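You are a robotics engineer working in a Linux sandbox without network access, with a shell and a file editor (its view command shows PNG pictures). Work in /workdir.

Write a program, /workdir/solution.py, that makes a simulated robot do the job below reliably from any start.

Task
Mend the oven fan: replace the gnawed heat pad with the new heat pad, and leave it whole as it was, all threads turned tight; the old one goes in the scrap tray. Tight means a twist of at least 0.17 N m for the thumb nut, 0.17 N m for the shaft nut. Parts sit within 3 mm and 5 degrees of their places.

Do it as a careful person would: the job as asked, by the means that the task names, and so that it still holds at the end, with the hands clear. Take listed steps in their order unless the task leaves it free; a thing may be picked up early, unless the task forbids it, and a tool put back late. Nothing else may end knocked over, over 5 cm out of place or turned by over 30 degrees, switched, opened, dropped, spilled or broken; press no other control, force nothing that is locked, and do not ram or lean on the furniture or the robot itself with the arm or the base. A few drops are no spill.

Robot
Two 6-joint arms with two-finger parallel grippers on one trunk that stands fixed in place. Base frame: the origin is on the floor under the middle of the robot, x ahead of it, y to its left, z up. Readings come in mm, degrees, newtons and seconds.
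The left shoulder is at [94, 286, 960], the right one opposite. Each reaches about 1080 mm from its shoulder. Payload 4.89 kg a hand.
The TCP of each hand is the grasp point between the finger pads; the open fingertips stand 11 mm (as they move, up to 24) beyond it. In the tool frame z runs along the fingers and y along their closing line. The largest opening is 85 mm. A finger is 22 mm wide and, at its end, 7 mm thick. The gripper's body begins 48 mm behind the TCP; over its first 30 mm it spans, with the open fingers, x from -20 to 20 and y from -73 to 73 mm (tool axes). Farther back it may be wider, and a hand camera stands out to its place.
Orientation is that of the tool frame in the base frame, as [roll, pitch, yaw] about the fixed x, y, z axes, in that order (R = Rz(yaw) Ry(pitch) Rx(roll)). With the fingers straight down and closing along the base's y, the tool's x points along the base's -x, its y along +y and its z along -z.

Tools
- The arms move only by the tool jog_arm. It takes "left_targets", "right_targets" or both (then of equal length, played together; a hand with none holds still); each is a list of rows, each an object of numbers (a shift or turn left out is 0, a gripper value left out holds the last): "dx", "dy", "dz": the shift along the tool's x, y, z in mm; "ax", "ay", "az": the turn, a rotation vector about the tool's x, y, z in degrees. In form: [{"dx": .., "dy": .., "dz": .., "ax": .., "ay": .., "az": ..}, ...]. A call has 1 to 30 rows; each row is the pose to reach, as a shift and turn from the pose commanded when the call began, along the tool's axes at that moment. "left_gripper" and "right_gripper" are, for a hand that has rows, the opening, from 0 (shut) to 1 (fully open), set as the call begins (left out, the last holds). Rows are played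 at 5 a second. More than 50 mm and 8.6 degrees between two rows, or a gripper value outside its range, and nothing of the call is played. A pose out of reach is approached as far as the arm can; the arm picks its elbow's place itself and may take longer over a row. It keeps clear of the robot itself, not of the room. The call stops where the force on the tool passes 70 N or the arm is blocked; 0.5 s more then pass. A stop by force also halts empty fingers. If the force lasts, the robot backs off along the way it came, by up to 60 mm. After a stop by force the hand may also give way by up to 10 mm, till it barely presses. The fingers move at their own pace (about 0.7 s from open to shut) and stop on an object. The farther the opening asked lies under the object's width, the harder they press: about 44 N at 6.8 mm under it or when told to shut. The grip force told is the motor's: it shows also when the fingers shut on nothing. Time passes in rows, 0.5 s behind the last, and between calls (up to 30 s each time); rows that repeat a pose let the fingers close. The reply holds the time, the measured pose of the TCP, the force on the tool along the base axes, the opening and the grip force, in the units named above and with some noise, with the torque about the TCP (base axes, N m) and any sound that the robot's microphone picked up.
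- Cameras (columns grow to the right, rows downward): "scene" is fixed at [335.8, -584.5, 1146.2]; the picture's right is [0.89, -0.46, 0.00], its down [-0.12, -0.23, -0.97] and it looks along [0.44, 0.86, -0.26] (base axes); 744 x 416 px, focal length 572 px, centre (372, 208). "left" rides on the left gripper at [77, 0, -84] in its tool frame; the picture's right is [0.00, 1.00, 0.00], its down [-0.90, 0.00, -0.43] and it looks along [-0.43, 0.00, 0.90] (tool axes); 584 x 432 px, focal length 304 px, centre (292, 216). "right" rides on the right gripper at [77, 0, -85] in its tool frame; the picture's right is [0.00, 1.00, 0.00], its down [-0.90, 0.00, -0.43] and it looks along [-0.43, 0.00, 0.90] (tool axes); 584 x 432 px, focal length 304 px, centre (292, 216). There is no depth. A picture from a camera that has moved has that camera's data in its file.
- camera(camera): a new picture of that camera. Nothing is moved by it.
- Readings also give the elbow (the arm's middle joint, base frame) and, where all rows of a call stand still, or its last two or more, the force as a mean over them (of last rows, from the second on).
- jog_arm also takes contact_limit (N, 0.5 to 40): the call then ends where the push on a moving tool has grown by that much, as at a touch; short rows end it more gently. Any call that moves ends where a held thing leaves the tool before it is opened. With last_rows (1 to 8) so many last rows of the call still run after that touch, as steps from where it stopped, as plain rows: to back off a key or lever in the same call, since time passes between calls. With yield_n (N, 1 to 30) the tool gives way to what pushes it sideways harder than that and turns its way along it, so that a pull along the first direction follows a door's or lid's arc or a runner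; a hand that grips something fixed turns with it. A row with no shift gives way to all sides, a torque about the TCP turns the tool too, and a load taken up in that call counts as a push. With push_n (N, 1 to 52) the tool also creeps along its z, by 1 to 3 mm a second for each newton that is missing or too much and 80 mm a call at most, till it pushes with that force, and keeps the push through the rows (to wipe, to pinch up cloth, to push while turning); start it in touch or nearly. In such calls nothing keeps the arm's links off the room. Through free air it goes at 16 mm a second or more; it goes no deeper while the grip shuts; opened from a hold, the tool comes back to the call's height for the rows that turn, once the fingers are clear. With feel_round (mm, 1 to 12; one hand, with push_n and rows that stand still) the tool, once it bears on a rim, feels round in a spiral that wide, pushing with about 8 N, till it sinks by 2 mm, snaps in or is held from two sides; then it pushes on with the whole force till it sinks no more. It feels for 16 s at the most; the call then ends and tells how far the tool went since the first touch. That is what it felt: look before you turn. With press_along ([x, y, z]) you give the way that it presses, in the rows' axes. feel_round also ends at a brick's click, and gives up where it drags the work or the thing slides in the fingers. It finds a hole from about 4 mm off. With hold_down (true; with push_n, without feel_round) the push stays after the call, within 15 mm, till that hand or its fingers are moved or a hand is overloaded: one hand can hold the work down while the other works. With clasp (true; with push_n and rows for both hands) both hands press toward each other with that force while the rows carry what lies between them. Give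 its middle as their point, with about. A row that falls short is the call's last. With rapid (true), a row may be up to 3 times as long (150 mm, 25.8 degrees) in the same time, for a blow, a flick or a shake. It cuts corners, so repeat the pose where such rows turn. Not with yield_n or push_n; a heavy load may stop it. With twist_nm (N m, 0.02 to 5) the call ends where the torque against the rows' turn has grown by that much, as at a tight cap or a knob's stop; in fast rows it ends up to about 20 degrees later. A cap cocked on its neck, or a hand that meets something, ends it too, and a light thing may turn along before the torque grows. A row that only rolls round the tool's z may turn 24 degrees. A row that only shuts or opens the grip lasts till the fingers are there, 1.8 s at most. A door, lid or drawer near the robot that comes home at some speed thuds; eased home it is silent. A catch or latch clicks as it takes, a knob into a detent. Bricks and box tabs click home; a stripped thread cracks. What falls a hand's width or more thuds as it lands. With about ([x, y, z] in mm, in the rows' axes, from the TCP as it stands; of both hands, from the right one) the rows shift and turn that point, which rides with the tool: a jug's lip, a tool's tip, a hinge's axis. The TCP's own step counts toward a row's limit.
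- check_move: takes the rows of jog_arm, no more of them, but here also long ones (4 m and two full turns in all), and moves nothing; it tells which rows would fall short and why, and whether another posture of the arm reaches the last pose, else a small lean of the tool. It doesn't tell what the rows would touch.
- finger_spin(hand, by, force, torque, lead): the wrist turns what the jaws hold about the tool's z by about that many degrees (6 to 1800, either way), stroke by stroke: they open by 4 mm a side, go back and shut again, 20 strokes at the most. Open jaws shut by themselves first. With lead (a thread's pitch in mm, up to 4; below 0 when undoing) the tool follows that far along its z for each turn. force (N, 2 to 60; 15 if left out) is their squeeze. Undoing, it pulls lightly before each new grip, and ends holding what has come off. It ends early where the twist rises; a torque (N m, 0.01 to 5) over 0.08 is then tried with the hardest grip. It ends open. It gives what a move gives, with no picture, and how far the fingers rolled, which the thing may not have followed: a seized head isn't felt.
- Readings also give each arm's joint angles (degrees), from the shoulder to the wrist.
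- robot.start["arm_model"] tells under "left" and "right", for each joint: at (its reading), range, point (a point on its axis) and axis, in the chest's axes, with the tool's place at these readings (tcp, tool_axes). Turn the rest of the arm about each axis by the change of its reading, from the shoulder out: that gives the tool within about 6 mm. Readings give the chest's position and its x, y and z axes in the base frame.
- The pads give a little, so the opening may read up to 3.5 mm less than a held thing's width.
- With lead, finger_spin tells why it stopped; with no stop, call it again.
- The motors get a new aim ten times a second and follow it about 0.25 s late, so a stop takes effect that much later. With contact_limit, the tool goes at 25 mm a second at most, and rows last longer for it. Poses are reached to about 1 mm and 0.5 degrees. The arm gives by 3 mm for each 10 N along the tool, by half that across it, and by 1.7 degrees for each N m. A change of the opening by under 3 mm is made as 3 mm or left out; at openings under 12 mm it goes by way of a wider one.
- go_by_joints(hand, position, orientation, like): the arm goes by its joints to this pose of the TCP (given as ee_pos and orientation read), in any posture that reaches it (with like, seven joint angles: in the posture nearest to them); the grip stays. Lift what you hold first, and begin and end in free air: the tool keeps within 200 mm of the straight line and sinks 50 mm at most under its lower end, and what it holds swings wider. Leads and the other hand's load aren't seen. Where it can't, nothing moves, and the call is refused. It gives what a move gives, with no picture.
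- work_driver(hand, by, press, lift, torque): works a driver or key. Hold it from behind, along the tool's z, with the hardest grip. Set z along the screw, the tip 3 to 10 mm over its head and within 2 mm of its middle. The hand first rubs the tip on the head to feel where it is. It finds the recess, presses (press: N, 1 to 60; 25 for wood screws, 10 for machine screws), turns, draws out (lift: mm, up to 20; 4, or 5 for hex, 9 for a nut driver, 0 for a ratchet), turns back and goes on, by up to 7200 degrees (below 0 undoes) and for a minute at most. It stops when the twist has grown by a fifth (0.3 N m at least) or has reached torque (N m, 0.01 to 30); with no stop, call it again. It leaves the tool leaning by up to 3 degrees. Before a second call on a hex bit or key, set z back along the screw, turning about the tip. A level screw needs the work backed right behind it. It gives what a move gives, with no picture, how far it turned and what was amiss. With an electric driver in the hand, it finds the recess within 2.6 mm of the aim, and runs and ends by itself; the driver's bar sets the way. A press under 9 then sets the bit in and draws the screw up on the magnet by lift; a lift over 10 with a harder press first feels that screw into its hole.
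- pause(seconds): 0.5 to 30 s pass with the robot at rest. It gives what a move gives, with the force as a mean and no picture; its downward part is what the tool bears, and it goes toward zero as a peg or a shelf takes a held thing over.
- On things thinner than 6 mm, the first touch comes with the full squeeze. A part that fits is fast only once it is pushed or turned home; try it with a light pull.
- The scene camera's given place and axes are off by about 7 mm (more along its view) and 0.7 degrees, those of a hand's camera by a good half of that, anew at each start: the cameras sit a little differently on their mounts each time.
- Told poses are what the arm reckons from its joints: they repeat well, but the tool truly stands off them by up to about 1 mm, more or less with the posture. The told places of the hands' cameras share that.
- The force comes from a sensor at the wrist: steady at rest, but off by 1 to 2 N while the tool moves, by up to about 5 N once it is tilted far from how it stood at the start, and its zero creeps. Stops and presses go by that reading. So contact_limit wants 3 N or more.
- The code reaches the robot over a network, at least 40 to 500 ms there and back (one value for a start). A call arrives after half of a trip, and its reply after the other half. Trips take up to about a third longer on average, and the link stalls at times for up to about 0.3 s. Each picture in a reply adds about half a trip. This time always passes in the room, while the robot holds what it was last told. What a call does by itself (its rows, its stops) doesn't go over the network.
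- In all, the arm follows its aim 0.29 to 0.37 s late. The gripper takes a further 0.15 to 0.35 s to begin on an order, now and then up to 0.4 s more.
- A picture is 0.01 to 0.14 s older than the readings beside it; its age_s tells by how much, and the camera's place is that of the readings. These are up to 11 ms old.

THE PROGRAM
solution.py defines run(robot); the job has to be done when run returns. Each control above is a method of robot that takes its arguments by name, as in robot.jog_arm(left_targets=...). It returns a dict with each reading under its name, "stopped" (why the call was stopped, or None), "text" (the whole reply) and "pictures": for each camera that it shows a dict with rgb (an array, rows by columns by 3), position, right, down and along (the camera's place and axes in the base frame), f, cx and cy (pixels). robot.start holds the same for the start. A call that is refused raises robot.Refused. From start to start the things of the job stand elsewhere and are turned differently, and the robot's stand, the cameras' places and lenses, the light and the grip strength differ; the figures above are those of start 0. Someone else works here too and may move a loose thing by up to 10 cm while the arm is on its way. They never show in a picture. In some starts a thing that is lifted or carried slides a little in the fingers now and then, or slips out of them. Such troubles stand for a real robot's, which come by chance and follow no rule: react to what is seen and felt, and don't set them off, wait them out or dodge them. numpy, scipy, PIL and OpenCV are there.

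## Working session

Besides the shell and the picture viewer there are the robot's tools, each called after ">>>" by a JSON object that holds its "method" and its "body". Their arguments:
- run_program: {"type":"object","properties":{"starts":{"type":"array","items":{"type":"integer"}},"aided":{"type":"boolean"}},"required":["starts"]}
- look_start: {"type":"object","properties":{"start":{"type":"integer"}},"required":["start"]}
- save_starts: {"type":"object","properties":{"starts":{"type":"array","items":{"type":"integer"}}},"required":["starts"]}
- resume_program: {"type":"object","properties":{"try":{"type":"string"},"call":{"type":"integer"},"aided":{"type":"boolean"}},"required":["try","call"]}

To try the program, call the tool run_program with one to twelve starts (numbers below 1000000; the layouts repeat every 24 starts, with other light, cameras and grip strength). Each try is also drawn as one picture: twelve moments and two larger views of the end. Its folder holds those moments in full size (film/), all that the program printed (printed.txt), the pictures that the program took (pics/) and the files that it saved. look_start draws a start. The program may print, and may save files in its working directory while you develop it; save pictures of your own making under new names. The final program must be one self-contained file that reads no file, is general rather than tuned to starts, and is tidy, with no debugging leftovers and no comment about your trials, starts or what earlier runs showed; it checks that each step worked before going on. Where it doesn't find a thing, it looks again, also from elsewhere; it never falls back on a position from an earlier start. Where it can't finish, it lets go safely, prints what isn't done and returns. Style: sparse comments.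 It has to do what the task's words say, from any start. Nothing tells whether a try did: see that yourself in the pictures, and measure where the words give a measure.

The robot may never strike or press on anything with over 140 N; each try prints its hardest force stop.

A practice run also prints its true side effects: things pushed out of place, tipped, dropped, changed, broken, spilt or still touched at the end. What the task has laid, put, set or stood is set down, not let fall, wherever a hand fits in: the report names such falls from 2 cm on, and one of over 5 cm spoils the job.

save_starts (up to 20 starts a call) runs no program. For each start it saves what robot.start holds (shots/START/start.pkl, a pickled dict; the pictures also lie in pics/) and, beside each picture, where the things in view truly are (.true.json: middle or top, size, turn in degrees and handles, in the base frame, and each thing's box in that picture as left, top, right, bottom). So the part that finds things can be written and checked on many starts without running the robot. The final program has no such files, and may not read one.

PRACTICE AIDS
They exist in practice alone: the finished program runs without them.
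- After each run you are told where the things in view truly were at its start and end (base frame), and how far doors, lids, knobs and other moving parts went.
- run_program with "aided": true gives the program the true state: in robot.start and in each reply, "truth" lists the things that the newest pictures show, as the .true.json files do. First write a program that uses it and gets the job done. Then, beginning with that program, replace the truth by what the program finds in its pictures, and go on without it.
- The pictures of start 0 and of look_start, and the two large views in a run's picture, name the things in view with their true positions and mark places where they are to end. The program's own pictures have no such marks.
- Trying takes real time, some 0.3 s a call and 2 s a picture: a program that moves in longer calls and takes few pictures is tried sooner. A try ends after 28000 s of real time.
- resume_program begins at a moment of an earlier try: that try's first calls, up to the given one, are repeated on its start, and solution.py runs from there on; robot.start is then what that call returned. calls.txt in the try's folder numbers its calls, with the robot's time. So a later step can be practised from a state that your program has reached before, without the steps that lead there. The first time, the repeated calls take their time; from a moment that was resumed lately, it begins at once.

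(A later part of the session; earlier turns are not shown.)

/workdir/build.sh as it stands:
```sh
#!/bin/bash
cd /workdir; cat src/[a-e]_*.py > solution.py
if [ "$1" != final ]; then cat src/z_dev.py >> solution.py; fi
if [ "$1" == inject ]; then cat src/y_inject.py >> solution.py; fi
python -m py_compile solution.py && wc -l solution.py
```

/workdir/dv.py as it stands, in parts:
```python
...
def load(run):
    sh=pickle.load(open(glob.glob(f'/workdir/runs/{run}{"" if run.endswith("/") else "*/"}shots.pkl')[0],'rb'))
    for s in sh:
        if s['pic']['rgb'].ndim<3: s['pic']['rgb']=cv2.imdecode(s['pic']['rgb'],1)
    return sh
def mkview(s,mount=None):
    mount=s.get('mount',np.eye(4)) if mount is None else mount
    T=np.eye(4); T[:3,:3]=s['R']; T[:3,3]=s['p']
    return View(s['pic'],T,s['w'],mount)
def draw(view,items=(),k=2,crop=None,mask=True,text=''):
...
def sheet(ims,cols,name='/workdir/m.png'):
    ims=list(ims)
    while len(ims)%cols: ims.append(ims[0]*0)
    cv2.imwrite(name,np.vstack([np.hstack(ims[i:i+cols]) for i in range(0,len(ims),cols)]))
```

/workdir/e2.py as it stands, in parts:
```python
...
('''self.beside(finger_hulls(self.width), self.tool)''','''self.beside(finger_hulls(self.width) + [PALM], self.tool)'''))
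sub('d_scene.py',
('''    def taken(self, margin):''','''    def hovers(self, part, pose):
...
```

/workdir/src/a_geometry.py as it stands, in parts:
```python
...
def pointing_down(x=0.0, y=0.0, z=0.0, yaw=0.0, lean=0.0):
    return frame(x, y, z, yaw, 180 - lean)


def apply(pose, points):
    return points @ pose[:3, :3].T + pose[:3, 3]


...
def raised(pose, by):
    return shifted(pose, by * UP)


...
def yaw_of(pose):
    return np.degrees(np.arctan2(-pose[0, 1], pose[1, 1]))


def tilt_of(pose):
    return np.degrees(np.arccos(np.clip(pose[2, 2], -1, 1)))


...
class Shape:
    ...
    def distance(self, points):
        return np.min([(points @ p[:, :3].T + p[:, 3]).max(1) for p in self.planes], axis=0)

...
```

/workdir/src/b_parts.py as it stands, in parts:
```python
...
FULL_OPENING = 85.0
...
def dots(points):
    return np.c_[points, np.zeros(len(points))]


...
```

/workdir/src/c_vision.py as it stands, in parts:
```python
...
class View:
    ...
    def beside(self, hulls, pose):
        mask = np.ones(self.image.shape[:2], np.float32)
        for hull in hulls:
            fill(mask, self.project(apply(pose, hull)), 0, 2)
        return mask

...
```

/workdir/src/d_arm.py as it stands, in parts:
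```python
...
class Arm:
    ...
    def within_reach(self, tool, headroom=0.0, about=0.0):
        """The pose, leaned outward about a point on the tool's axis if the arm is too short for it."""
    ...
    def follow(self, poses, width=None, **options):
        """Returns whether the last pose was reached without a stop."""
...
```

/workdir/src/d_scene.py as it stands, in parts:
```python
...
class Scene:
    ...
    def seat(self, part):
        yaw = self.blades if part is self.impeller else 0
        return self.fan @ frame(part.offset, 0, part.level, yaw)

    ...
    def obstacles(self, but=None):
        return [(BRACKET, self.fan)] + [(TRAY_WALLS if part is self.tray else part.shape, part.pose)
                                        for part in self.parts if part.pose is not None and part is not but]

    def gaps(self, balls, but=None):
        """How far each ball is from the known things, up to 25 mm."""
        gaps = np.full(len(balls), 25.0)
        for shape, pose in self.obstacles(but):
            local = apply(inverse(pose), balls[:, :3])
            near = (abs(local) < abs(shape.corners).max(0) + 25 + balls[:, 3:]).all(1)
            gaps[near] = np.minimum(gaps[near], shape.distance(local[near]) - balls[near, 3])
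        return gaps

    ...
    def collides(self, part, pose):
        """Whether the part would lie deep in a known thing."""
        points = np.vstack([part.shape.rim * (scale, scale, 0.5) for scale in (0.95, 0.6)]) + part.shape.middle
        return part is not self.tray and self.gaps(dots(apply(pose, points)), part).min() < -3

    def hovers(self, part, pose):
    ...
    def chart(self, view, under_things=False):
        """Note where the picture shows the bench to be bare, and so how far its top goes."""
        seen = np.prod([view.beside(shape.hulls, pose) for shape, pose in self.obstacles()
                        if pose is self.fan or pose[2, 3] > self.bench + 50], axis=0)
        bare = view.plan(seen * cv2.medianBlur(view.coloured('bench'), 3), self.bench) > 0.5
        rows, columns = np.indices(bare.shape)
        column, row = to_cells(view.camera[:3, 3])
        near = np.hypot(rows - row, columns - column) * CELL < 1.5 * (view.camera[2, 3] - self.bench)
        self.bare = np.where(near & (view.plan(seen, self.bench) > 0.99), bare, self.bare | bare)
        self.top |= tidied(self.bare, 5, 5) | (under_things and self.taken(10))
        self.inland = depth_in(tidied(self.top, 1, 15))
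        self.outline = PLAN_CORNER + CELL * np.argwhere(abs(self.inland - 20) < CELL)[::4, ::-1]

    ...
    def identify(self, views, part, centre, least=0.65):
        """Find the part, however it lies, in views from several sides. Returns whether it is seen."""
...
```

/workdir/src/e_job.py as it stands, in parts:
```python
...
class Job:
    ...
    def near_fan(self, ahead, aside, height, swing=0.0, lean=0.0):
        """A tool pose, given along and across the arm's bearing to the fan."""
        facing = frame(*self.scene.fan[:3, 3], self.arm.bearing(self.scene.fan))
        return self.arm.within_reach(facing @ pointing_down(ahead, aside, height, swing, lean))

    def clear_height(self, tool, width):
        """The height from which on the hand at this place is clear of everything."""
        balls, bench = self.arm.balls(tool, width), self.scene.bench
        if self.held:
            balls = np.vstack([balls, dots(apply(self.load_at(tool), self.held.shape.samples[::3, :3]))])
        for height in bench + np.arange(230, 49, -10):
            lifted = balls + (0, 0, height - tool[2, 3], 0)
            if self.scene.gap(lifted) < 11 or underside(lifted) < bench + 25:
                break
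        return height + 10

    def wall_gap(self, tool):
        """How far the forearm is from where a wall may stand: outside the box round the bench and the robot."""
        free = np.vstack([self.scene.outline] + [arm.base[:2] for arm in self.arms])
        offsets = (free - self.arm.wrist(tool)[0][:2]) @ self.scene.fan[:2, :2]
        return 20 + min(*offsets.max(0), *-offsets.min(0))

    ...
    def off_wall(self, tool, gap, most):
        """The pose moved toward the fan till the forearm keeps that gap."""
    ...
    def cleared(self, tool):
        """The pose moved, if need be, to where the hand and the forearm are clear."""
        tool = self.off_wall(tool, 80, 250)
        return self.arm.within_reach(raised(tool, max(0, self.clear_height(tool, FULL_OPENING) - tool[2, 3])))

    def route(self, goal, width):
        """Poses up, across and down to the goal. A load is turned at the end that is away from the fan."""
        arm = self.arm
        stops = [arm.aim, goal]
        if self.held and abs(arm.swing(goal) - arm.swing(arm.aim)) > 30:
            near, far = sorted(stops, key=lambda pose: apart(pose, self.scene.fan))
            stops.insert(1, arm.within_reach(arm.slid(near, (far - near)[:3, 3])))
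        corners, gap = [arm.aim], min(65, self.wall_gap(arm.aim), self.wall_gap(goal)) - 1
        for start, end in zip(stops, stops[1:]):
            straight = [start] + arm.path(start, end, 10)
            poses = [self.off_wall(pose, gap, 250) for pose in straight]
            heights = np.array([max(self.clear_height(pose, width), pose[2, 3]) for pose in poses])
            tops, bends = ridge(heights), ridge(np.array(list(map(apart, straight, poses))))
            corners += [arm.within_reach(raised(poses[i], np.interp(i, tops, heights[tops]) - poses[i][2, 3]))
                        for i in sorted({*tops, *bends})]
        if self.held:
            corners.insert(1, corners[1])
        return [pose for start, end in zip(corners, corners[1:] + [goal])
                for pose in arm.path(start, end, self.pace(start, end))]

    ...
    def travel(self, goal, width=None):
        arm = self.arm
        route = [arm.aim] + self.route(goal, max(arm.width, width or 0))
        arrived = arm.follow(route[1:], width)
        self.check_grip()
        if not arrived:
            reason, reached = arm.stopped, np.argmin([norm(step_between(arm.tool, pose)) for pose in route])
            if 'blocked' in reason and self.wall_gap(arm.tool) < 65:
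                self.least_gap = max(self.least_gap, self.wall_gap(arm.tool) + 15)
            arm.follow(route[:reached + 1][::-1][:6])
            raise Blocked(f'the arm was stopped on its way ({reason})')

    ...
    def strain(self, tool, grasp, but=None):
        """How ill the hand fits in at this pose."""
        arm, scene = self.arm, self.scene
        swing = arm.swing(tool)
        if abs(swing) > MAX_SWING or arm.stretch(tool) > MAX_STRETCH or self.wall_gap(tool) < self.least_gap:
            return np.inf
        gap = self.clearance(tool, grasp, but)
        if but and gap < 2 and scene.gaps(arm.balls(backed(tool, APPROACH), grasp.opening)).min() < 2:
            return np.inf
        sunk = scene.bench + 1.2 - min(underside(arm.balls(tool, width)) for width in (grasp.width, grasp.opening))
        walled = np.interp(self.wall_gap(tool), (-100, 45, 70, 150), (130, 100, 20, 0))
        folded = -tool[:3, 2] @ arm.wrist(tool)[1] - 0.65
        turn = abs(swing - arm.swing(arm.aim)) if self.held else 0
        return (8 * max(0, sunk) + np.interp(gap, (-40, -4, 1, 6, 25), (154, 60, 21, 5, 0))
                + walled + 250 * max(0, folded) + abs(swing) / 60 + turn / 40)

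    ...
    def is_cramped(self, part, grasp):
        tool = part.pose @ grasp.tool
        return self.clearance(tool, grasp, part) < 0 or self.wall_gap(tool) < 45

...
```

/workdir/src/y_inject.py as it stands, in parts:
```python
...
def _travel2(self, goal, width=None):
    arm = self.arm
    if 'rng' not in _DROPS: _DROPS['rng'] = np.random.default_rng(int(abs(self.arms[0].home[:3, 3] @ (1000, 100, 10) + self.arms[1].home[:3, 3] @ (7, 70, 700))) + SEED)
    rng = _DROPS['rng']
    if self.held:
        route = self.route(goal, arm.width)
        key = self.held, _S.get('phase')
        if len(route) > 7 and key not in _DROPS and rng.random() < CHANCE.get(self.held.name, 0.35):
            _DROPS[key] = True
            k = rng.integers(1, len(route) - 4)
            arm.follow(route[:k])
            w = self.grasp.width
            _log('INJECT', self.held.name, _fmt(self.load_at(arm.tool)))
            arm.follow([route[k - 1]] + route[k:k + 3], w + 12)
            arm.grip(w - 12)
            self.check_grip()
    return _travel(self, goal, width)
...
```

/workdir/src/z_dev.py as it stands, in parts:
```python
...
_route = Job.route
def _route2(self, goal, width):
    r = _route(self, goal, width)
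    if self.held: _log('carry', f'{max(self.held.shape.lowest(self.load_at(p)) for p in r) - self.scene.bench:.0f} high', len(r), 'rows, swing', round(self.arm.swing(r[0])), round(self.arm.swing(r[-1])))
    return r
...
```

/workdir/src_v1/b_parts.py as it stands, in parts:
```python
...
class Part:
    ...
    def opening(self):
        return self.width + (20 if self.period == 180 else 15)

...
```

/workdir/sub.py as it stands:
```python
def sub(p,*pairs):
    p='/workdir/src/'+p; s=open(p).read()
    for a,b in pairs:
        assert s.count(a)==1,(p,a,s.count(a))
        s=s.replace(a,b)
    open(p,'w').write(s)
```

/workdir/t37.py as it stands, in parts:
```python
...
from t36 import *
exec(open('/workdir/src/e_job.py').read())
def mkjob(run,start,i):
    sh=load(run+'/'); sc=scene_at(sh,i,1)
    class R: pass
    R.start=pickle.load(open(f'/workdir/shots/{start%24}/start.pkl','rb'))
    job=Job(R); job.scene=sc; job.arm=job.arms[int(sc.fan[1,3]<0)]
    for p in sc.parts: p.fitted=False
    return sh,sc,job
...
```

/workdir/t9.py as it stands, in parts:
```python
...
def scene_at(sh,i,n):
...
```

```bash
cd /workdir && grep -n "" runs/067_start45/log.txt | sed -n '/#23[0-9]/,$p' | cut -c1-230 | head -90; cat runs/067_start45/printed.txt | tail -5
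```

```text
95:  566.7 #235    identify (view46 view47 view48) clamp plate <727.7 307.9 836.4 y89.7 t0.0> -> True <635.6 314.6 755.0 y-93.6 t180.0> 1.02 alt 0.86/t0 T[637.0, 313.0, 748.0] y-93.0 t180 z[740.0, 756.0]
96:  589.7 #243    identify (view49 view50 view51 view52) clamp plate <635.6 314.6 755.0 y-93.6 t180.0> -> True <636.2 314.3 755.0 y86.5 t180.0> 0.96 alt 0.81/t0 T[637.0, 313.0, 748.0] y-93.0 t180 z[740.0, 756.0]
97:  589.7 #243  remove clamp plate
98:  589.7 #243    pick clamp plate None
99:  589.7 #243      choose_grasp clamp plate None () -> <-33.0 0.0 -7.5 y-0.0 t45.0> w56/76 
100:  606.9 #246      locate view53 clamp plate -> True <636.1 313.5 755.0 y86.4 t180.0> 1.13 T[637.0, 313.0, 748.0] y-93.0 t180 z[740.0, 756.0]
101:  610.5 #248      locate view54 clamp plate -> True <636.0 313.6 755.0 y86.4 t180.0> 1.16 T[637.0, 313.0, 748.0] y-93.0 t180 z[740.0, 756.0]
102:  613.7 #250      locate view55 clamp plate -> True <636.1 313.8 755.0 y86.4 t180.0> 1.15 T[637.0, 313.0, 748.0] y-93.0 t180 z[740.0, 756.0]
103:  615.7 #252      take clamp plate <636.0 313.7 755.0 y86.5 t180.0> 56 -> None [-18.2    0.99 -28.11   0.08 135.3   -0.16] w56.0 T[637.0, 313.0, 748.0] y-93.0 t180 z[740.0, 756.0]
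104:  617.8 #253    park clamp plate
105:  617.8 #253      choose_spot clamp plate () -> <712.0 678.2 803.0 y-3.5 t59.7> 
106:  617.8 #253      set_down <712.0 678.2 803.0 y-3.5 t59.7>
107:  617.8 #253        carry 103 high 36 rows, swing 54 -19
108:  617.8 #253        carry 103 high 36 rows, swing 54 -19
109:  626.2 #254           >> the left forearm leant on something, up to 52 N | stopped in row 12 (left hand): the arm was blocked; the commanded pose is now the measured one [749.1, 502.8, 862.2] [1.1, -1.8, -0.6] [0.3, 0.06, -0.
110:  628.2 #255           >> the left forearm leant on something, up to 69 N [696.1, 435.8, 831.9] [1.3, -0.8, -0.9] [0.17, 0.09, -0.2] 56.0
111:  628.2 #255      set_down RAISED Blocked('the arm was stopped on its way (stopped in row 12 (left hand): the arm was blocked; the commanded pose is now the measured one)')
112:  628.2 #255      choose_spot clamp plate (<689.3 678.6 827.6 y-3.4 t104.4>) -> <817.0 663.2 803.0 y-0.1 t59.7> 
113:  628.2 #255      set_down <817.0 663.2 803.0 y-0.1 t59.7>
114:  628.2 #255        carry 105 high 32 rows, swing 54 -12
115:  628.2 #255        carry 105 high 32 rows, swing 54 -12
116:  635.0 #256           >> the left forearm leant on something, up to 43 N | stopped in row 9 (left hand): the arm was blocked; the commanded pose is now the measured one [774.6, 501.4, 865.9] [0.6, -1.1, -0.4] [0.25, 0.01, -0.
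117:  636.1 #257           >> the left forearm leant on something, up to 50 N | stopped in row 2 (left hand): the arm was blocked (forearm on something outside); the commanded pose [777.5, 501.8, 867.1] [0.2, -2.0, -0.8] [0.3, -0.
118:  636.1 #257      set_down RAISED Blocked('the arm was stopped on its way (stopped in row 9 (left hand): the arm was blocked; the commanded pose is now the measured one)')
119:  636.1 #257      choose_spot clamp plate (<689.3 678.6 827.6 y-3.4 t104.4> <794.3 662.3 827.6 y-0.0 t104.4>) -> <772.0 708.2 803.0 y30.8 t59.7> 
120:  636.1 #257      set_down <772.0 708.2 803.0 y30.8 t59.7>
121:  636.1 #257        carry 105 high 25 rows, swing 54 0
122:  636.1 #257        carry 105 high 25 rows, swing 54 0
123:  642.8 #258           >> the left forearm leant on something, up to 39 N | stopped in row 5 (left hand): the arm was blocked; the commanded pose is now the measured one [781.6, 501.6, 869.9] [1.5, -1.7, 0.2] [0.36, 0.1, -0.22
124:  644.0 #259           >> the left forearm leant on something, up to 16 N [776.8, 502.1, 867.1] [0.7, -1.1, -0.1] [0.29, 0.02, -0.14] 56.0
125:  644.0 #259      set_down RAISED Blocked('the arm was stopped on its way (stopped in row 5 (left hand): the arm was blocked; the commanded pose is now the measured one)')
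126:  644.0 #259      choose_spot clamp plate (<689.3 678.6 827.6 y-3.4 t104.4> <794.3 662.3 827.6 y-0.0 t104.4> <753.0 695.8 827.6 y31.0 t104.4>) -> <892.0 648.2 803.0 y0.7 t59.7> 
127:  644.0 #259      set_down <892.0 648.2 803.0 y0.7 t59.7>
128:  644.0 #259        carry 105 high 28 rows, swing 54 -9
129:  644.0 #259        carry 105 high 28 rows, swing 54 -9
130:  650.8 #260           >> the left forearm leant on something, up to 44 N | stopped in row 4 (left hand): the arm was blocked (forearm on something outside); the commanded pose [781.9, 502.1, 867.7] [0.5, -1.5, 0.3] [0.35, 0.0
131:  651.8 #261           >> the left forearm leant on something, up to 8 N [777.1, 501.2, 866.9] [0.2, -1.6, -1.2] [0.22, -0.02, -0.09] 56.0
132:  651.8 #261      set_down RAISED Blocked('the arm was stopped on its way (stopped in row 4 (left hand): the arm was blocked (forearm on something outside); the commanded pose is now the measured one)')
133:  651.8 #261      choose_spot clamp plate (<689.3 678.6 827.6 y-3.4 t104.4> <794.3 662.3 827.6 y-0.0 t104.4> <753.0 695.8 827.6 y31.0 t104.4> <869.3 647.0 827.6 y0.9 t104.4>) -> <712.0 693.2 803.0 y61.1 t59.7> 
134:  651.8 #261      set_down <712.0 693.2 803.0 y61.1 t59.7>
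135:  651.8 #261        carry 105 high 25 rows, swing 54 13
136:  651.8 #261        carry 105 high 25 rows, swing 54 13
137:  658.6 #262           >> the left forearm leant on something, up to 38 N | stopped in row 5 (left hand): the arm was blocked; the commanded pose is now the measured one [766.5, 502.9, 867.2] [0.7, -1.2, -0.5] [0.26, 0.02, -0.
138:  659.8 #263           >> the left forearm leant on something, up to 29 N | stopped in row 1 (left hand): the arm was blocked (forearm on something outside); the commanded pose [774.1, 502.4, 866.8] [0.6, -1.6, -0.8] [0.25, 0.
139:  659.8 #263      set_down RAISED Blocked('the arm was stopped on its way (stopped in row 5 (left hand): the arm was blocked; the commanded pose is now the measured one)')
140:  659.8 #263    park RAISED Unfinished('the clamp plate could not be put down')
141:  659.8 #263  remove RAISED Unfinished('the clamp plate could not be put down')
142:  659.8 #263  withdraw
143:  659.8 #263    park clamp plate
144:  659.8 #263      choose_spot clamp plate () -> <757.0 678.2 803.0 y1.0 t59.7> 
145:  659.8 #263      set_down <757.0 678.2 803.0 y1.0 t59.7>
146:  659.8 #263        carry 106 high 28 rows, swing 54 -13
147:  659.8 #263        carry 106 high 28 rows, swing 54 -13
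148:  666.7 #264           >> the left forearm leant on something, up to 46 N | stopped in row 7 (left hand): the arm was blocked (forearm on something outside); the commanded pose [775.3, 506.5, 870.2] [1.0, -1.5, -0.7] [0.28, 0.
149:  668.0 #265           >> the left forearm leant on something, up to 58 N | stopped in row 3 (left hand): the arm was blocked; the commanded pose is now the measured one [775.2, 506.6, 868.9] [0.6, -1.2, -0.5] [0.25, 0.03, -0.
150:  668.0 #265      set_down RAISED Blocked('the arm was stopped on its way (stopped in row 7 (left hand): the arm was blocked (forearm on something outside); the commanded pose is now the measured one)')
151:  668.0 #265      choose_spot clamp plate (<734.3 676.9 827.6 y1.1 t104.4>) -> <832.0 663.2 803.0 y0.1 t59.7> 
152:  668.0 #265      set_down <832.0 663.2 803.0 y0.1 t59.7>
153:  668.0 #265        carry 106 high 26 rows, swing 52 -11
154:  668.0 #265        carry 106 high 26 rows, swing 52 -11
155:  674.6 #266           >> the left forearm leant on something, up to 32 N | stopped in row 4 (left hand): the arm was blocked (forearm on something outside); the commanded pose [779.9, 506.5, 868.2] [0.2, -1.4, -0.5] [0.27, -0
156:  675.6 #267      set_down RAISED Blocked('the arm was stopped on its way (stopped in row 4 (left hand): the arm was blocked (forearm on something outside); the commanded pose is now the measured one)')
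157:  675.6 #267      choose_spot clamp plate (<734.3 676.9 827.6 y1.1 t104.4> <809.3 662.2 827.6 y0.3 t104.4>) -> <712.0 693.2 803.0 y60.1 t59.7> 
158:  675.6 #267      set_down <712.0 693.2 803.0 y60.1 t59.7>
159:  675.6 #267        carry 106 high 26 rows, swing 52 12
160:  675.6 #267        carry 106 high 26 rows, swing 52 12
161:  682.7 #268           >> the left forearm leant on something, up to 53 N | stopped in row 7 (left hand): the arm was blocked; the commanded pose is now the measured one [756.4, 513.9, 865.2] [1.6, -1.7, -0.6] [0.31, 0.13, -0.
162:  683.9 #269           >> the left forearm leant on something, up to 63 N | stopped in row 3 (left hand): the arm was blocked; the commanded pose is now the measured one [760.2, 509.4, 867.0] [0.6, -1.6, -0.9] [0.26, 0.02, -0.
163:  683.9 #269      set_down RAISED Blocked('the arm was stopped on its way (stopped in row 7 (left hand): the arm was blocked; the commanded pose is now the measured one)')
164:  683.9 #269      choose_spot clamp plate (<734.3 676.9 827.6 y1.1 t104.4> <809.3 662.2 827.6 y0.3 t104.4> <701.5 673.1 827.6 y60.3 t104.4>) -> <892.0 648.2 803.0 y0.3 t59.7> 
165:  683.9 #269      set_down <892.0 648.2 803.0 y0.3 t59.7>
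166:  683.9 #269        carry 105 high 30 rows, swing 52 -9
167:  683.9 #269        carry 105 high 30 rows, swing 52 -9
168:  690.8 #270           >> the left forearm leant on something, up to 32 N | stopped in row 4 (left hand): the arm was blocked; the commanded pose is now the measured one [764.3, 509.8, 866.9] [0.6, -1.3, -0.1] [0.3, 0.04, -0.1
169:  691.8 #271           >> the left forearm leant on something, up to 6 N [760.0, 508.8, 866.7] [1.2, -1.5, -0.8] [0.25, 0.08, -0.18] 56.0
170:  691.8 #271      set_down RAISED Blocked('the arm was stopped on its way (stopped in row 4 (left hand): the arm was blocked; the commanded pose is now the measured one)')
171:  691.8 #271      choose_spot clamp plate (<734.3 676.9 827.6 y1.1 t104.4> <809.3 662.2 827.6 y0.3 t104.4> <701.5 673.1 827.6 y60.3 t104.4> <869.3 647.1 827.6 y0.4 t104.4>) -> <802.0 708.2 803.0 y30.2 t59.7> 
172:  691.8 #271      set_down <802.0 708.2 803.0 y30.2 t59.7>
173:  691.8 #271        carry 105 high 27 rows, swing 52 0
174:  691.8 #271        carry 105 high 27 rows, swing 52 0
175:  698.9 #272           >> the left forearm leant on something, up to 42 N | stopped in row 5 (left hand): the arm was blocked; the commanded pose is now the measured one [782.7, 507.9, 869.3] [1.0, -1.4, -0.3] [0.31, 0.05, -0.
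176:  700.5 #273           >> the left forearm leant on something, up to 31 N [759.1, 508.6, 865.3] [1.3, -1.2, -0.8] [0.23, 0.1, -0.19] 56.0
177:  700.5 #273      set_down RAISED Blocked('the arm was stopped on its way (stopped in row 5 (left hand): the arm was blocked; the commanded pose is now the measured one)')
178:  700.5 #273    park RAISED Unfinished('the clamp plate could not be put down')
179:  700.5 #273  withdraw RAISED Unfinished('the clamp plate could not be put down')
180:  700.5 #273  cpu 132
Trying again: the clamp plate slipped out of the fingers.
Trying again: the clamp plate slipped out of the fingers.
Stopped: the clamp plate could not be put down. Not done: take off the clamp plate; put the gnawed pad in the tray; fit the new pad; fit the clamp plate; fit the thumb nut; fit the thumb nut; fit the impeller; fit the shaft nut.
The hand could not be cleared: the clamp plate could not be put down.
```

```bash
cd /workdir && cp -r src src_bak_ctx10 && cat t9.py | head -60; cat t36.py | head -30; tail -32 runs/067_start27/log.txt | cut -c1-260
```

```text
# offline test of the finder on the drop experiments
import sys,re,json
exec(open('/workdir/dv.py').read().replace('[a-e]_*','[a-d]_*'))
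_acc=Scene.accept
def _a2(self,part,found,least):
    self.found=found; return _acc(self,part,found,least)
Scene.accept=_a2
NAMES={'new pad':'new heat pad','gnawed pad':'gnawed heat pad','impeller':'fan impeller'}
def cases(run):
    for l in open(f'/workdir/runs/{run}/log.txt'):
        m=re.search(r'REST (.+?)([+-]52)? views (\d+) at (\S+) (\S+) (\S+)',l)
        if m: yield m[1],m[2],int(m[3]),frame(float(m[4]),float(m[5]),float(m[6]))
def scene_at(sh,i,n):
    sc=Scene(); f=sh[i]['fan']; sc.fan=f if f[0,1]<0 else f@frame(yaw=180)
    for k in range(2,i+n):
        if sh[k]['fan'] is None or k<10 and sh[k]['poses'][0] is None:
            if k<2 or norm(sh[k]['p'][:2]-f[:2,3])>160: continue
            poses=sh[10]['poses'] if sh[10]['poses'][0] is not None else sh[11]['poses']
        else: poses=sh[k]['poses']
        for j,(p,q) in enumerate(zip(sc.parts,poses)): p.pose=None if j==sh[k]['held'] else q
        sc.chart(mkview(sh[k],sh[i]['mount']),k<16)
    for p in sc.parts: p.fitted=p.pose is not None and p.pose[2,3]>sc.bench+50
    return sc
if __name__=='__main__':
  ims=[]
  for run in sys.argv[2:]:
    only=None
    if ':' in run: run,only=run.split(':'); only=list(map(int,only.split(',')))
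    sh=load(run+'/'); done={}
    for name,off,i,at in cases(run):
        sc=scene_at(sh,i,5)
        part=[p for p in sc.parts if p.name==name and (off is None or p.offset==float(off))][0]
        for j,q in done.items(): sc.parts[j].pose=q
        if only and i not in only:
            tr=[t for k in range(5) for t in (sh[i+k]['truth'] or []) if t['name']==NAMES.get(name,name) and 'centre' in t]
            if tr:
                t=min(tr,key=lambda t:norm(t['centre'][:2]-at[:2,3])); done[sc.parts.index(part)]=frame(*t['centre'][:2],t['foot_top_z'][0],t['yaw'])
            continue
        views=[mkview(sh[i+k]) for k in eval(sys.argv[1])]
        t0=time.time(); ok=sc.identify(views,part,at); dt=time.time()-t0
        done[sc.parts.index(part)]=part.pose
        tr=[t for k in range(5) for t in (sh[i+k]['truth'] or []) if t['name']==NAMES.get(name,name) and 'centre' in t]
        s=''
        if ok:
            c=apply(part.pose,np.array([0,0,part.shape.corners[:,2].max()/2]))
            s=f'{c.round()} tilt {tilt_of(part.pose):.0f} yaw {yaw_of(part.pose):.0f}'
            if tr: t=min(tr,key=lambda t:norm(t['centre']-c)); s+=f"  | err {norm(t['centre']-c):.1f} T {t['centre']} t{t['tilt']} y{t['yaw']}"
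            if only is None or i in only: ims.append(draw(views[len(views)//2],[(part.shape,part.pose)],2,(380,380),text=f'{run} {i}'))
        rs=sorted([(round(float(r),2),round(tilt_of(p)),round(norm((p-part.pose)[:3,3])) if ok else 0) for r,p in sc.found],reverse=True)
        print(run,i,name,ok,s,f'{dt:.1f}s',*rs[:5],flush=True)
  sheet(ims,5)
import sys,json
sys.argv=sys.argv[:1]
from t9 import *
from PIL import Image
def picview(run,n,sh,width=85):
    p=glob.glob(f'/workdir/runs/{run}/pics/{n:03d}_*.json'); p=[q for q in p if 'true' not in q][0]
    pic=json.load(open(p)); pic['rgb']=np.array(Image.open(p.replace('.json','.png')).convert('RGB'))
    ref=mkview(sh[20]); rel=inverse(ref.told)@ref.tool
    told=np.eye(4); told[:3]=np.array([pic[k] for k in('right','down','along','position')]).T
    return View(pic,told@rel,width,sh[20]['mount'])
def show(p): return None if p is None else (p[:3,3].round(),round(yaw_of(p)),round(tilt_of(p)))
if __name__=='__main__':
    sh=load('059_start480047/'); sc=scene_at(sh,38,1); b=sc.bench
    sc.shaft_nut.pose=frame(928,147,b); sc.thumb_nuts[0].pose=frame(868,140,b); sc.thumb_nuts[1].pose=frame(778,394,b)
    sc.old_pad.pose=frame(868,150,b+100,90)
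    for p in sc.parts: p.fitted=False; print(p.name,show(p.pose))
    V=[picview('058_start480047',n,sh) for n in (258,260,262)]
    for v in V: sc.chart(v)
    sc.recheck(V,sc.old_pad)
    for p in sc.parts: print(p.name,show(p.pose))
    sc.shaft_nut.pose=frame(928,147,b); print(sc.identify(V,sc.shaft_nut,sc.shaft_nut.pose),show(sc.shaft_nut.pose),sorted([round(r,2) for r,_ in sc.found])[-4:])
    sheet([draw(v,[(sc.shaft_nut.shape,sc.shaft_nut.pose)],1) for v in V],3)
 1098.4 #437    identify (view94 view95 view96 view97) gnawed pad <787.7 -179.5 765.9 y41.8 t54.2> -> True <787.7 -179.2 766.0 y41.9 t53.8> 0.93 T[783.0, -175.0, 770.0] y-133.0 t54 z[740.0, 801.0]
 1098.4 #437  scrap gnawed pad
 1098.4 #437    pick gnawed pad None
 1098.4 #437      choose_grasp gnawed pad None () -> <0.0 -37.5 6.4 y-160.3 t90.0> w13/33 
 1116.1 #440      locate view98 gnawed pad -> True <787.8 -179.3 766.0 y41.9 t53.8> 1.22 T[783.0, -175.0, 770.0] y-133.0 t54 z[740.0, 801.0]
 1119.8 #442      locate view99 gnawed pad -> True <787.7 -179.0 766.0 y41.9 t53.8> 1.15 T[783.0, -175.0, 770.0] y-133.0 t54 z[740.0, 801.0]
 1123.2 #444      locate view100 gnawed pad -> True <787.6 -179.0 766.0 y41.8 t53.8> 1.13 T[783.0, -175.0, 770.0] y-133.0 t54 z[740.0, 801.0]
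 1125.3 #446      take gnawed pad <788.5 -180.0 766.0 y42.4 t53.8> 12.80 -> None [ -0.56  -7.71 -36.63 -89.97   0.07   0.58] w13.2 T[783.0, -175.0, 770.0] y-132.0 t53 z[740.0, 800.0]
 1129.0 #448      release
 1133.5 #452      locate view102 gnawed pad -> False <788.8 -180.5 767.0 y41.6 t0.0> 0.00 T[784.0, -176.0, 769.0] y-131.0 t54 z[740.0, 798.0]
 1133.5 #452      search gnawed pad
 1151.8 #458        identify (view103 view104 view105) gnawed pad <788.8 -180.5 767.0 y41.6 t0.0> -> True <788.6 -180.2 765.1 y-135.4 t54.6> 0.91 T[784.0, -176.0, 769.0] y-131.0 t54 z[740.0, 798.0]
 1172.8 #466        identify (view106 view107 view108 view109) gnawed pad <788.6 -180.2 765.1 y-135.4 t54.6> -> True <788.5 -180.0 764.9 y-135.1 t54.3> 0.92 alt 0.68/t54 T[784.0, -176.0, 769.0] y-131.0 t54 z[740.0, 798.0]
 1172.8 #466      choose_grasp gnawed pad None (<798.6 -192.5 799.9 y50.6 t143.5>) -> <0.0 37.5 6.4 y-174.4 t90.0> w13/33 
 1186.1 #468      locate view110 gnawed pad -> True <788.1 -180.7 764.9 y-135.2 t54.3> 1.21 T[784.0, -176.0, 769.0] y-131.0 t54 z[740.0, 798.0]
 1189.8 #470      locate view111 gnawed pad -> True <788.6 -180.4 764.9 y-135.3 t54.3> 1.22 T[784.0, -176.0, 769.0] y-131.0 t54 z[740.0, 798.0]
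 1193.2 #472      locate view112 gnawed pad -> True <788.4 -180.4 764.9 y-135.2 t54.3> 1.22 T[784.0, -176.0, 769.0] y-131.0 t54 z[740.0, 798.0]
 1195.4 #474      take gnawed pad <790.0 -181.2 764.9 y-135.0 t54.3> 12.80 -> None [ -0.68   8.07 -36.58  89.94   0.36   0.01] w13.2 T[784.0, -176.0, 768.0] y-130.0 t53 z[740.0, 796.0]
 1199.0 #476      release
 1203.7 #480      locate view114 gnawed pad -> False <790.2 -180.3 765.4 y-135.8 t0.0> 0.00 T[782.0, -175.0, 764.0] y-130.0 t45 z[740.0, 788.0]
 1203.7 #480      search gnawed pad
 1218.7 #486        identify (view115 view116 view117) gnawed pad <790.2 -180.3 765.4 y-135.8 t0.0> -> True <784.0 -177.7 755.6 y-131.1 t20.3> 0.65 T[782.0, -175.0, 764.0] y-130.0 t45 z[740.0, 788.0]
 1239.9 #494        identify (view118 view119 view120 view121) gnawed pad <784.0 -177.7 755.6 y-131.1 t20.3> -> False <784.0 -177.7 755.6 y-131.1 t20.3> 0.05 T[782.0, -175.0, 764.0] y-130.0 t45 z[740.0, 788.0]
 1259.5 #500        identify (view122 view123 view124) gnawed pad <894.8 -122.2 740.0 y10.9 t180.0> -> False <784.0 -177.7 755.6 y-131.1 t20.3> 0.05 T[782.0, -175.0, 764.0] y-130.0 t45 z[740.0, 788.0]
 1285.7 #507        identify (view125 view126 view127) gnawed pad <881.8 -318.3 740.0 y10.9 t180.0> -> False <784.0 -177.7 755.6 y-131.1 t20.3> 0.05 T[782.0, -175.0, 764.0] y-130.0 t45 z[740.0, 788.0]
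 1310.5 #514        identify (view128 view129 view130) gnawed pad <809.7 54.8 740.0 y10.9 t180.0> -> False <784.0 -177.7 755.6 y-131.1 t20.3> 0.05 T[782.0, -175.0, 764.0] y-130.0 t45 z[740.0, 788.0]
 1338.0 #521        identify (view131 view132 view133) gnawed pad <908.4 -455.7 740.0 y10.9 t180.0> -> False <784.0 -177.7 755.6 y-131.1 t20.3> 0.05 T[782.0, -175.0, 764.0] y-130.0 t45 z[740.0, 788.0]
 1338.0 #521      search RAISED Unfinished('the gnawed pad is not to be seen')
 1338.0 #521    pick RAISED Unfinished('the gnawed pad is not to be seen')
 1338.0 #521  scrap RAISED Unfinished('the gnawed pad is not to be seen')
 1338.0 #521  withdraw
 1352.3 #524  cpu 271
```

```bash
cd /workdir && grep -n -B8 -A8 "100" runs/067_start31/log.txt | grep -B8 -A8 "force" | cut -c1-260 | head -50; cat src/c_vision.py | sed -n 1,60p
```

```text
65-  406.5 #163        carry 147 high 31 rows, swing -70 70
66-  415.9 #166        check_hold -> False [   3.36    0.26  -31.2    19.32   -5.29 -148.67] <942.9 444.3 778.4 y-65.1 t0.2> T[943.0, 445.0, 786.0] y-73.0 t1 z[778.0, 793.0] T[868.0, 295.0, 833.0] y-90.0 t0 z[826.0, 840.0]
67-  420.1 #168        release
68-  423.0 #170        search thumb nut+52
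69-  440.8 #177          identify (view38 view39 view40) thumb nut+52 <942.8 444.5 740.1 y-65.1 t0.0> -> True <942.9 445.6 740.1 y-65.1 t0.0> 1.18 alt 0.83/t40 T[943.0, 445.0, 747.0] y-73.0 t0 z[740.0, 754.0] T[868.0, 295.0, 833.0] y-90.0 t0 z[826.0, 840.0]
70-  463.7 #185          identify (view41 view42 view43 view44) thumb nut+52 <942.9 445.6 740.1 y-65.1 t0.0> -> True <943.0 445.8 740.1 y-65.1 t0.0> 1.06 alt 0.68/t38 T[943.0, 445.0, 747.0] y-73.0 t0 z[740.0, 754.0] T[868.0, 295.0, 833.0] y-90.0 t0 z[826.0, 84
71-  463.7 #185  remove thumb nut-52
72-  463.7 #185    unscrew thumb nut-52
73:  478.7 #186         >> stopped in row 9 (left hand): the force on the tool passed its limit at 100 N (the readings are from after the stop); the commanded pose is now the me [887.3, 326.7, 904.2] [-0.1, -0.9, -0.4] [0.05, 0.03, -0.02] 34.3
74:  480.7 #187    unscrew RAISED Blocked('the arm was stopped on its way (stopped in row 9 (left hand): the force on the tool passed its limit at 100 N (the readings are from after the stop); the commanded pose is now the measured one)')
75:  480.7 #187  remove RAISED Blocked('the arm was stopped on its way (stopped in row 9 (left hand): the force on the tool passed its limit at 100 N (the readings are from after the stop); the commanded pose is now the measured one)')
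76-  480.7 #187  remove thumb nut-52
77-  480.7 #187    unscrew thumb nut-52
78-  548.7 #213      lifts_freely -> False 
79-  561.9 #219      lifts_freely -> False 
80-  575.7 #225      lifts_freely -> True 
81-  575.7 #226      take thumb nut-52 <868.4 295.3 840.6 y150.5 t0.0> 24 -> None [ -0.    -0.65 -27.53  -0.2    0.     0.  ] w24.7 T[943.0, 445.0, 747.0] y-73.0 t0 z[740.0, 754.0] T[868.0, 295.0, 848.0] y142.0 t0 z[841.0, 855.0]
82-  575.7 #226    park thumb nut-52
83-  575.7 #226      choose_spot thumb nut-52 () -> <958.0 295.1 740.1 y150.5 t0.0> 

# Vision

CELL = 2.5
PLAN_CORNER, PLAN_SIZE = np.array([350.0, -800.0]), (380, 640)


def to_cells(points):
    return (np.asarray(points)[..., :2] - PLAN_CORNER) / CELL


def read(image, pixels):
    return cv2.remap(image, pixels.astype(np.float32), None, cv2.INTER_LINEAR)


def on_plan(plan, points):
    return read(plan, to_cells(points)[None])[0]


def depth_in(plan):
    """The distance to the border of the marked cells; negative outside them."""
    inside, outside = (cv2.distanceTransform(cells.astype(np.uint8), cv2.DIST_L2, 5) for cells in (plan, ~plan))
    return (inside - outside) * CELL


def tidied(plan, speck, hole):
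    plan = cv2.morphologyEx(plan.astype(np.uint8), cv2.MORPH_OPEN, np.ones((speck, speck)))
    return cv2.morphologyEx(plan, cv2.MORPH_CLOSE, np.ones((hole, hole))) > 0


def fill(image, points, value, border):
    outline = cv2.convexHull(points.round().astype(np.int32))
    cv2.fillConvexPoly(image, outline, value)
    cv2.polylines(image, [outline], True, value, max(1, round(2 * border)))


def polygon(outline, margin=0.0):
    """A square kernel that holds the outline, grown by a margin."""
    half = int((np.hypot(*outline.T).max() + 14) / CELL)
    kernel = np.zeros((2 * half + 1, 2 * half + 1), np.uint8)
    cv2.fillConvexPoly(kernel, np.round(outline / CELL + half).astype(np.int32), 1)
    return (cv2.distanceTransform(1 - kernel, cv2.DIST_L2, 3) * CELL <= margin).astype(np.float32)


def mean_over(plan, kernel):
    return cv2.filter2D(plan, -1, kernel / kernel.sum(), borderType=cv2.BORDER_CONSTANT)


def peaks(score, least, count=4):
    """The best places on a plan, as (cell, position)."""
    rows, columns = np.nonzero((score >= cv2.dilate(score, np.ones((13, 13)))) & (score > least))
    best = np.argsort(-score[rows, columns])[:count]
    return [((r, c), PLAN_CORNER + CELL * np.array([c, r])) for r, c in zip(rows[best], columns[best])]


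class View:
    """A picture from a hand camera. The mount corrects the camera's told pose."""

    def __init__(self, picture, tool, width, mount):
        self.told = np.eye(4)
```

```bash
cd /workdir && cat > t41.py <<'EOF'
from t9 import *
sh=load('067_start27/'); sc=scene_at(sh,118,4)
for p in sc.parts: print(p.name, None if p.pose is None else (p.pose[:3,3].round(), round(yaw_of(p.pose)), round(tilt_of(p.pose))), p.fitted)
print([ (t['name'],t['centre'],t['yaw'],t['tilt']) for t in sh[119]['truth'] if 'centre' in t])
V=[mkview(sh[k]) for k in range(118,122)]
pad=sc.old_pad
ok=sc.identify(V,pad,pad.pose); print(ok, sorted([round(float(r),2) for r,_ in sc.found])[-4:])
col=Scene.collides
Scene.collides=lambda s,p,q: False
ok=sc.identify(V,pad,pad.pose); print(ok, sorted([round(float(r),2) for r,_ in sc.found])[-4:], pad.pose[:3,3].round(), tilt_of(pad.pose))
pts=np.vstack([pad.shape.rim * (scale, scale, 0.5) for scale in (0.95, 0.6)]) + pad.shape.middle
for p in sc.parts:
    if p.pose is not None and p is not pad: print(p.name, p.shape.distance(apply(inverse(p.pose)@pad.pose,pts)).min().round(1))
sheet([draw(v,[(p.shape,p.pose) for p in (pad,sc.new_pad)],1) for v in V],2)
EOF
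python t41.py
```

```text
shaft nut (array([ 866., -392.,  739.]), 131, 0) False
impeller (array([ 895., -498.,  740.]), -30, 0) False
thumb nut (array([ 679., -309.,  740.]), 128, 0) False
thumb nut (array([873., -11., 740.]), -156, 0) False
clamp plate (array([ 610., -242.,  740.]), 45, 0) False
gnawed pad (array([ 784., -178.,  756.]), -131, 20) False
new pad (array([ 769., -123.,  740.]), -141, 0) False
scrap tray (array([ 827., -271.,  740.]), 17, 0) False
[('new heat pad', [761.0, -114.0, 746.0], 42.0, 0), ('clamp plate', [610.0, -241.0, 748.0], -135.0, 0), ('fan impeller', [894.0, -496.0, 749.0], -165.0, 0), ('thumb nut', [872.0, -10.0, 747.0], 44.0, 0), ('thumb nut', [678.0, -308.0, 747.0], 62.0, 0), ('shaft nut', [866.0, -391.0, 749.0], 76.0, 0), ('gnawed heat pad', [782.0, -175.0, 764.0], -130.0, 45), ('scrap tray', [828.0, -272.0, 752.0], -163.0, 0), ('oven fan leaflet', [1188.0, -266.0, 873.0], -133.0, 0)]
False [0.05, 0.05, 0.05, 0.05]
True [0.05, 0.05, 0.94, 0.95] [ 786. -179.  759.] 45.56862849603111
shaft nut 175.5
impeller 183.2
thumb nut 91.4
thumb nut 110.3
clamp plate 36.3
new pad -5.5
scrap tray 3.4
```

```bash
cd /workdir && cat > ed1.py <<'EOF'
from sub import sub
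sub('d_scene.py',
('''    def gaps(self, balls, but=None):
''','''    def fan_things(self, but=None):
        """The bracket and what lies on it."""
        return [(shape, pose) for shape, pose in self.obstacles(but) if pose is self.fan or pose[2, 3] > self.bench + 50]

    def gaps(self, balls, but=None):
'''),
('''        """Whether the part would lie deep in a known thing."""
        points = np.vstack([part.shape.rim * (scale, scale, 0.5) for scale in (0.95, 0.6)]) + part.shape.middle
        return part is not self.tray and self.gaps(dots(apply(pose, points)), part).min() < -3
''','''        """Whether the part would lie deep in a known thing. A large part may have pushed loose things aside."""
        points = np.vstack([part.shape.rim * (scale, scale, 0.5) for scale in (0.95, 0.6)]) + part.shape.middle
        things = self.obstacles(part) if part.is_nut else self.fan_things(part)
        gap = min(shape.distance(apply(inverse(place) @ pose, points)).min() for shape, place in things)
        return part is not self.tray and gap < -3
'''),
('''        seen = np.prod([view.beside(shape.hulls, pose) for shape, pose in self.obstacles()
                        if pose is self.fan or pose[2, 3] > self.bench + 50], axis=0)
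''','''        seen = np.prod([view.beside(shape.hulls, pose) for shape, pose in self.fan_things()], axis=0)
'''))
sub('e_job.py',
('''    def clear_height(self, tool, width):
        """The height from which on the hand at this place is clear of everything."""
        balls, bench = self.arm.balls(tool, width), self.scene.bench
''','''    def clear_height(self, tool):
        """The height from which on the hand at this place is clear of everything; if empty, at any opening."""
        widths = [self.arm.width] if self.held else (0, 30, 60, FULL_OPENING)
        balls, bench = np.vstack([self.arm.balls(tool, width) for width in widths]), self.scene.bench
'''),
('''        tool = self.off_wall(tool, 80, 250)
        return self.arm.within_reach(raised(tool, max(0, self.clear_height(tool, FULL_OPENING) - tool[2, 3])))
''','''        tool = self.off_wall(tool, max(90, self.least_gap), 250)
        return self.arm.within_reach(raised(tool, max(0, self.clear_height(tool) - tool[2, 3])))
'''),
('def route(self, goal, width):','def route(self, goal):'),
('min(65, self.wall_gap(arm.aim), self.wall_gap(goal)) - 1','min(max(90, self.least_gap), self.wall_gap(arm.aim), self.wall_gap(goal)) - 1'),
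('self.clear_height(pose, width)','self.clear_height(pose)'),
('self.route(goal, max(arm.width, width or 0))','self.route(goal)'),
('''self.wall_gap(arm.tool) < 65:
                self.least_gap = max(self.least_gap, self.wall_gap(arm.tool) + 15)
            arm.follow(route[:reached + 1][::-1][:6])
''','''self.wall_gap(arm.tool) < 120:
                self.least_gap = max(self.least_gap, self.wall_gap(arm.tool) + 20)
            arm.follow(route[:max(reached, 1)][::-1][:6])
'''),
('(-100, 45, 70, 150), (130, 100, 20, 0)','(-100, 50, 85, 160), (130, 100, 20, 0)'),
('self.wall_gap(tool) < 45','self.wall_gap(tool) < 50'))
sub('z_dev.py',('''def _route2(self, goal, width):
    r = _route(self, goal, width)''','''def _route2(self, goal):
    r = _route(self, goal)'''))
sub('y_inject.py',('self.route(goal, arm.width)','self.route(goal)'))
EOF
python ed1.py && ./build.sh && python t41.py | tail -12; awk 'length>120{print FILENAME": "FNR": "length}' src/[a-e]_*.py
```

```text
1940 solution.py
new pad (array([ 769., -123.,  740.]), -141, 0) False
scrap tray (array([ 827., -271.,  740.]), 17, 0) False
[('new heat pad', [761.0, -114.0, 746.0], 42.0, 0), ('clamp plate', [610.0, -241.0, 748.0], -135.0, 0), ('fan impeller', [894.0, -496.0, 749.0], -165.0, 0), ('thumb nut', [872.0, -10.0, 747.0], 44.0, 0), ('thumb nut', [678.0, -308.0, 747.0], 62.0, 0), ('shaft nut', [866.0, -391.0, 749.0], 76.0, 0), ('gnawed heat pad', [782.0, -175.0, 764.0], -130.0, 45), ('scrap tray', [828.0, -272.0, 752.0], -163.0, 0), ('oven fan leaflet', [1188.0, -266.0, 873.0], -133.0, 0)]
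True [0.05, 0.05, 0.94, 0.95]
True [0.94, 0.95, 0.95, 0.95] [ 786. -179.  759.] 45.57032486571082
shaft nut 175.5
impeller 183.2
thumb nut 91.4
thumb nut 110.3
clamp plate 36.3
new pad -5.5
scrap tray 3.4
src/d_scene.py: 62: 121
```

```bash
cd /workdir && python - <<'EOF'
from sub import sub
sub('d_scene.py',('''        return [(shape, pose) for shape, pose in self.obstacles(but) if pose is self.fan or pose[2, 3] > self.bench + 50]
''','''        return [(shape, pose) for shape, pose in self.obstacles(but)
                if pose is self.fan or pose[2, 3] > self.bench + 50]
'''))
EOF
ls runs | awk -F_ '{print $1}' | uniq -c | tail -30; for r in runs/*; do [ -f $r/shots.pkl ] && echo $r; done | tail -60 | tr '\n' ' '
```

```text
      1 038
      1 039
      1 040
     12 041
     12 042
      1 043
      1 044
      3 045
      1 046
      1 047
      1 048
      1 049
      3 050
     12 051
     12 052
      1 053
      1 054
      2 055
      7 056
      2 057
     12 058
      2 059
      1 060
      1 061
      1 062
     12 063
      1 064
     12 065
      1 066
     12 067
runs/047_start480010 runs/048_start480010 runs/049_start480010 runs/050_start1 runs/050_start14 runs/050_start3 runs/055_start480003 runs/055_start480027 runs/056_start0 runs/056_start123 runs/056_start27 runs/056_start480003 runs/056_start480027 runs/056_start51 runs/056_start9 runs/057_start1 runs/057_start27 runs/059_start480039 runs/059_start480047 runs/060_start480039 runs/061_start480039 runs/062_start480039 runs/063_start1 runs/063_start11 runs/063_start13 runs/063_start15 runs/063_start17 runs/063_start19 runs/063_start21 runs/063_start23 runs/063_start3 runs/063_start5 runs/063_start7 runs/063_start9 runs/064_start11 runs/065_start0 runs/065_start10 runs/065_start12 runs/065_start14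 runs/065_start16 runs/065_start18 runs/065_start2 runs/065_start20 runs/065_start22 runs/065_start4 runs/065_start6 runs/065_start8 runs/066_start10 runs/067_start24 runs/067_start27 runs/067_start28 runs/067_start31 runs/067_start33 runs/067_start34 runs/067_start35 runs/067_start39 runs/067_start42 runs/067_start43 runs/067_start45 runs/067_start47 
```

```bash
cd /workdir && cat > t42.py <<'EOF'
from t37 import *
import os
for r in sorted(glob.glob('runs/063_*')+glob.glob('runs/065_*'),key=lambda r:int(r.split('start')[1])):
    st=int(r.split('start')[1]); sh,sc,job=mkjob(r[5:],st,20); arm=job.arm
    g=[job.wall_gap(job.near_fan(0,0,100))]+[job.wall_gap(job.near_fan(*p)) for p in ((-110,140,260),(-130,-180,260),(-200,0,280))]
    g2=[job.wall_gap(pointing_down(*sc.seat(n)[:3,3])) for n in sc.thumb_nuts]
    print(st,sc.fan[:2,3].round(),round(yaw_of(sc.fan)),np.round(g),np.round(g2),sc.outline.min(0),sc.outline.max(0))
EOF
python t42.py
```

```text
0 [818. 246.] 90 [310. 187. 463. 299.] [356. 264.] [ 625.  -142.5] [1222.5  675. ]
1 [819. 297.] 90 [316. 203. 476. 319.] [362. 272.] [627.5 -92.5] [1225.  725.]
2 [817. 297.] 90 [316. 202. 475. 318.] [361. 271.] [625.  -92.5] [1225.  725.]
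3 [ 893. -122.] 45 [374. 524. 336. 485.] [379. 369.] [ 487.5 -682.5] [1297.5  310. ]
4 [818. 346.] 90 [347. 243. 511. 363.] [391. 303.] [627.5 -42.5] [1227.5  797.5]
5 [819. 346.] 90 [343. 240. 508. 360.] [388. 299.] [630.  -42.5] [1227.5  795. ]
6 [817. 247.] 90 [309. 187. 463. 299.] [356. 264.] [ 625. -145.] [1222.5  675. ]
7 [868. 347.] 90 [345. 238. 510. 359.] [390. 300.] [675. -45.] [1292.5  797.5]
8 [818. 297.] 90 [316. 202. 475. 318.] [361. 271.] [627.5 -92.5] [1227.5  725. ]
9 [919. 346.] 90 [339. 230. 506. 354.] [385. 294.] [727.5 -42.5] [1297.5  792.5]
10 [869. 298.] 90 [317. 202. 478. 320.] [363. 272.] [677.5 -90. ] [1297.5  727.5]
11 [817. 248.] 90 [311. 189. 464. 301.] [357. 266.] [ 625. -140.] [1227.5  677.5]
12 [869. 297.] 90 [316. 200. 476. 318.] [362. 271.] [677.5 -92.5] [1297.5  725. ]
13 [868. 297.] 90 [316. 200. 476. 318.] [361. 270.] [677.5 -92.5] [1295.  725.]
14 [818. 298.] 90 [319. 206. 478. 323.] [364. 274.] [627.5 -90. ] [1227.5  727.5]
15 [819. 247.] 90 [310. 187. 463. 299.] [356. 264.] [ 627.5 -142.5] [1230.  675.]
16 [818. 346.] 90 [343. 239. 507. 359.] [388. 299.] [627.5 -42.5] [1227.5  795. ]
17 [819. 346.] 90 [345. 242. 510. 362.] [390. 301.] [627.5 -42.5] [1230.  795.]
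18 [868. 247.] 90 [310. 185. 464. 299.] [356. 264.] [ 675.  -142.5] [1292.5  675. ]
19 [918. 345.] 90 [346. 237. 512. 360.] [391. 300.] [727.5 -42.5] [1292.5  797.5]
20 [818. 247.] 90 [309. 186. 462. 298.] [355. 264.] [ 627.5 -142.5] [1225.  675.]
21 [818. 348.] 90 [344. 241. 509. 361.] [389. 300.] [627.5 -40. ] [1217.5  797.5]
22 [817. 297.] 90 [316. 203. 476. 319.] [362. 272.] [627.5 -92.5] [1225.  725.]
23 [868. 297.] 90 [319. 204. 479. 322.] [364. 274.] [677.5 -92.5] [1297.5  727.5]
```

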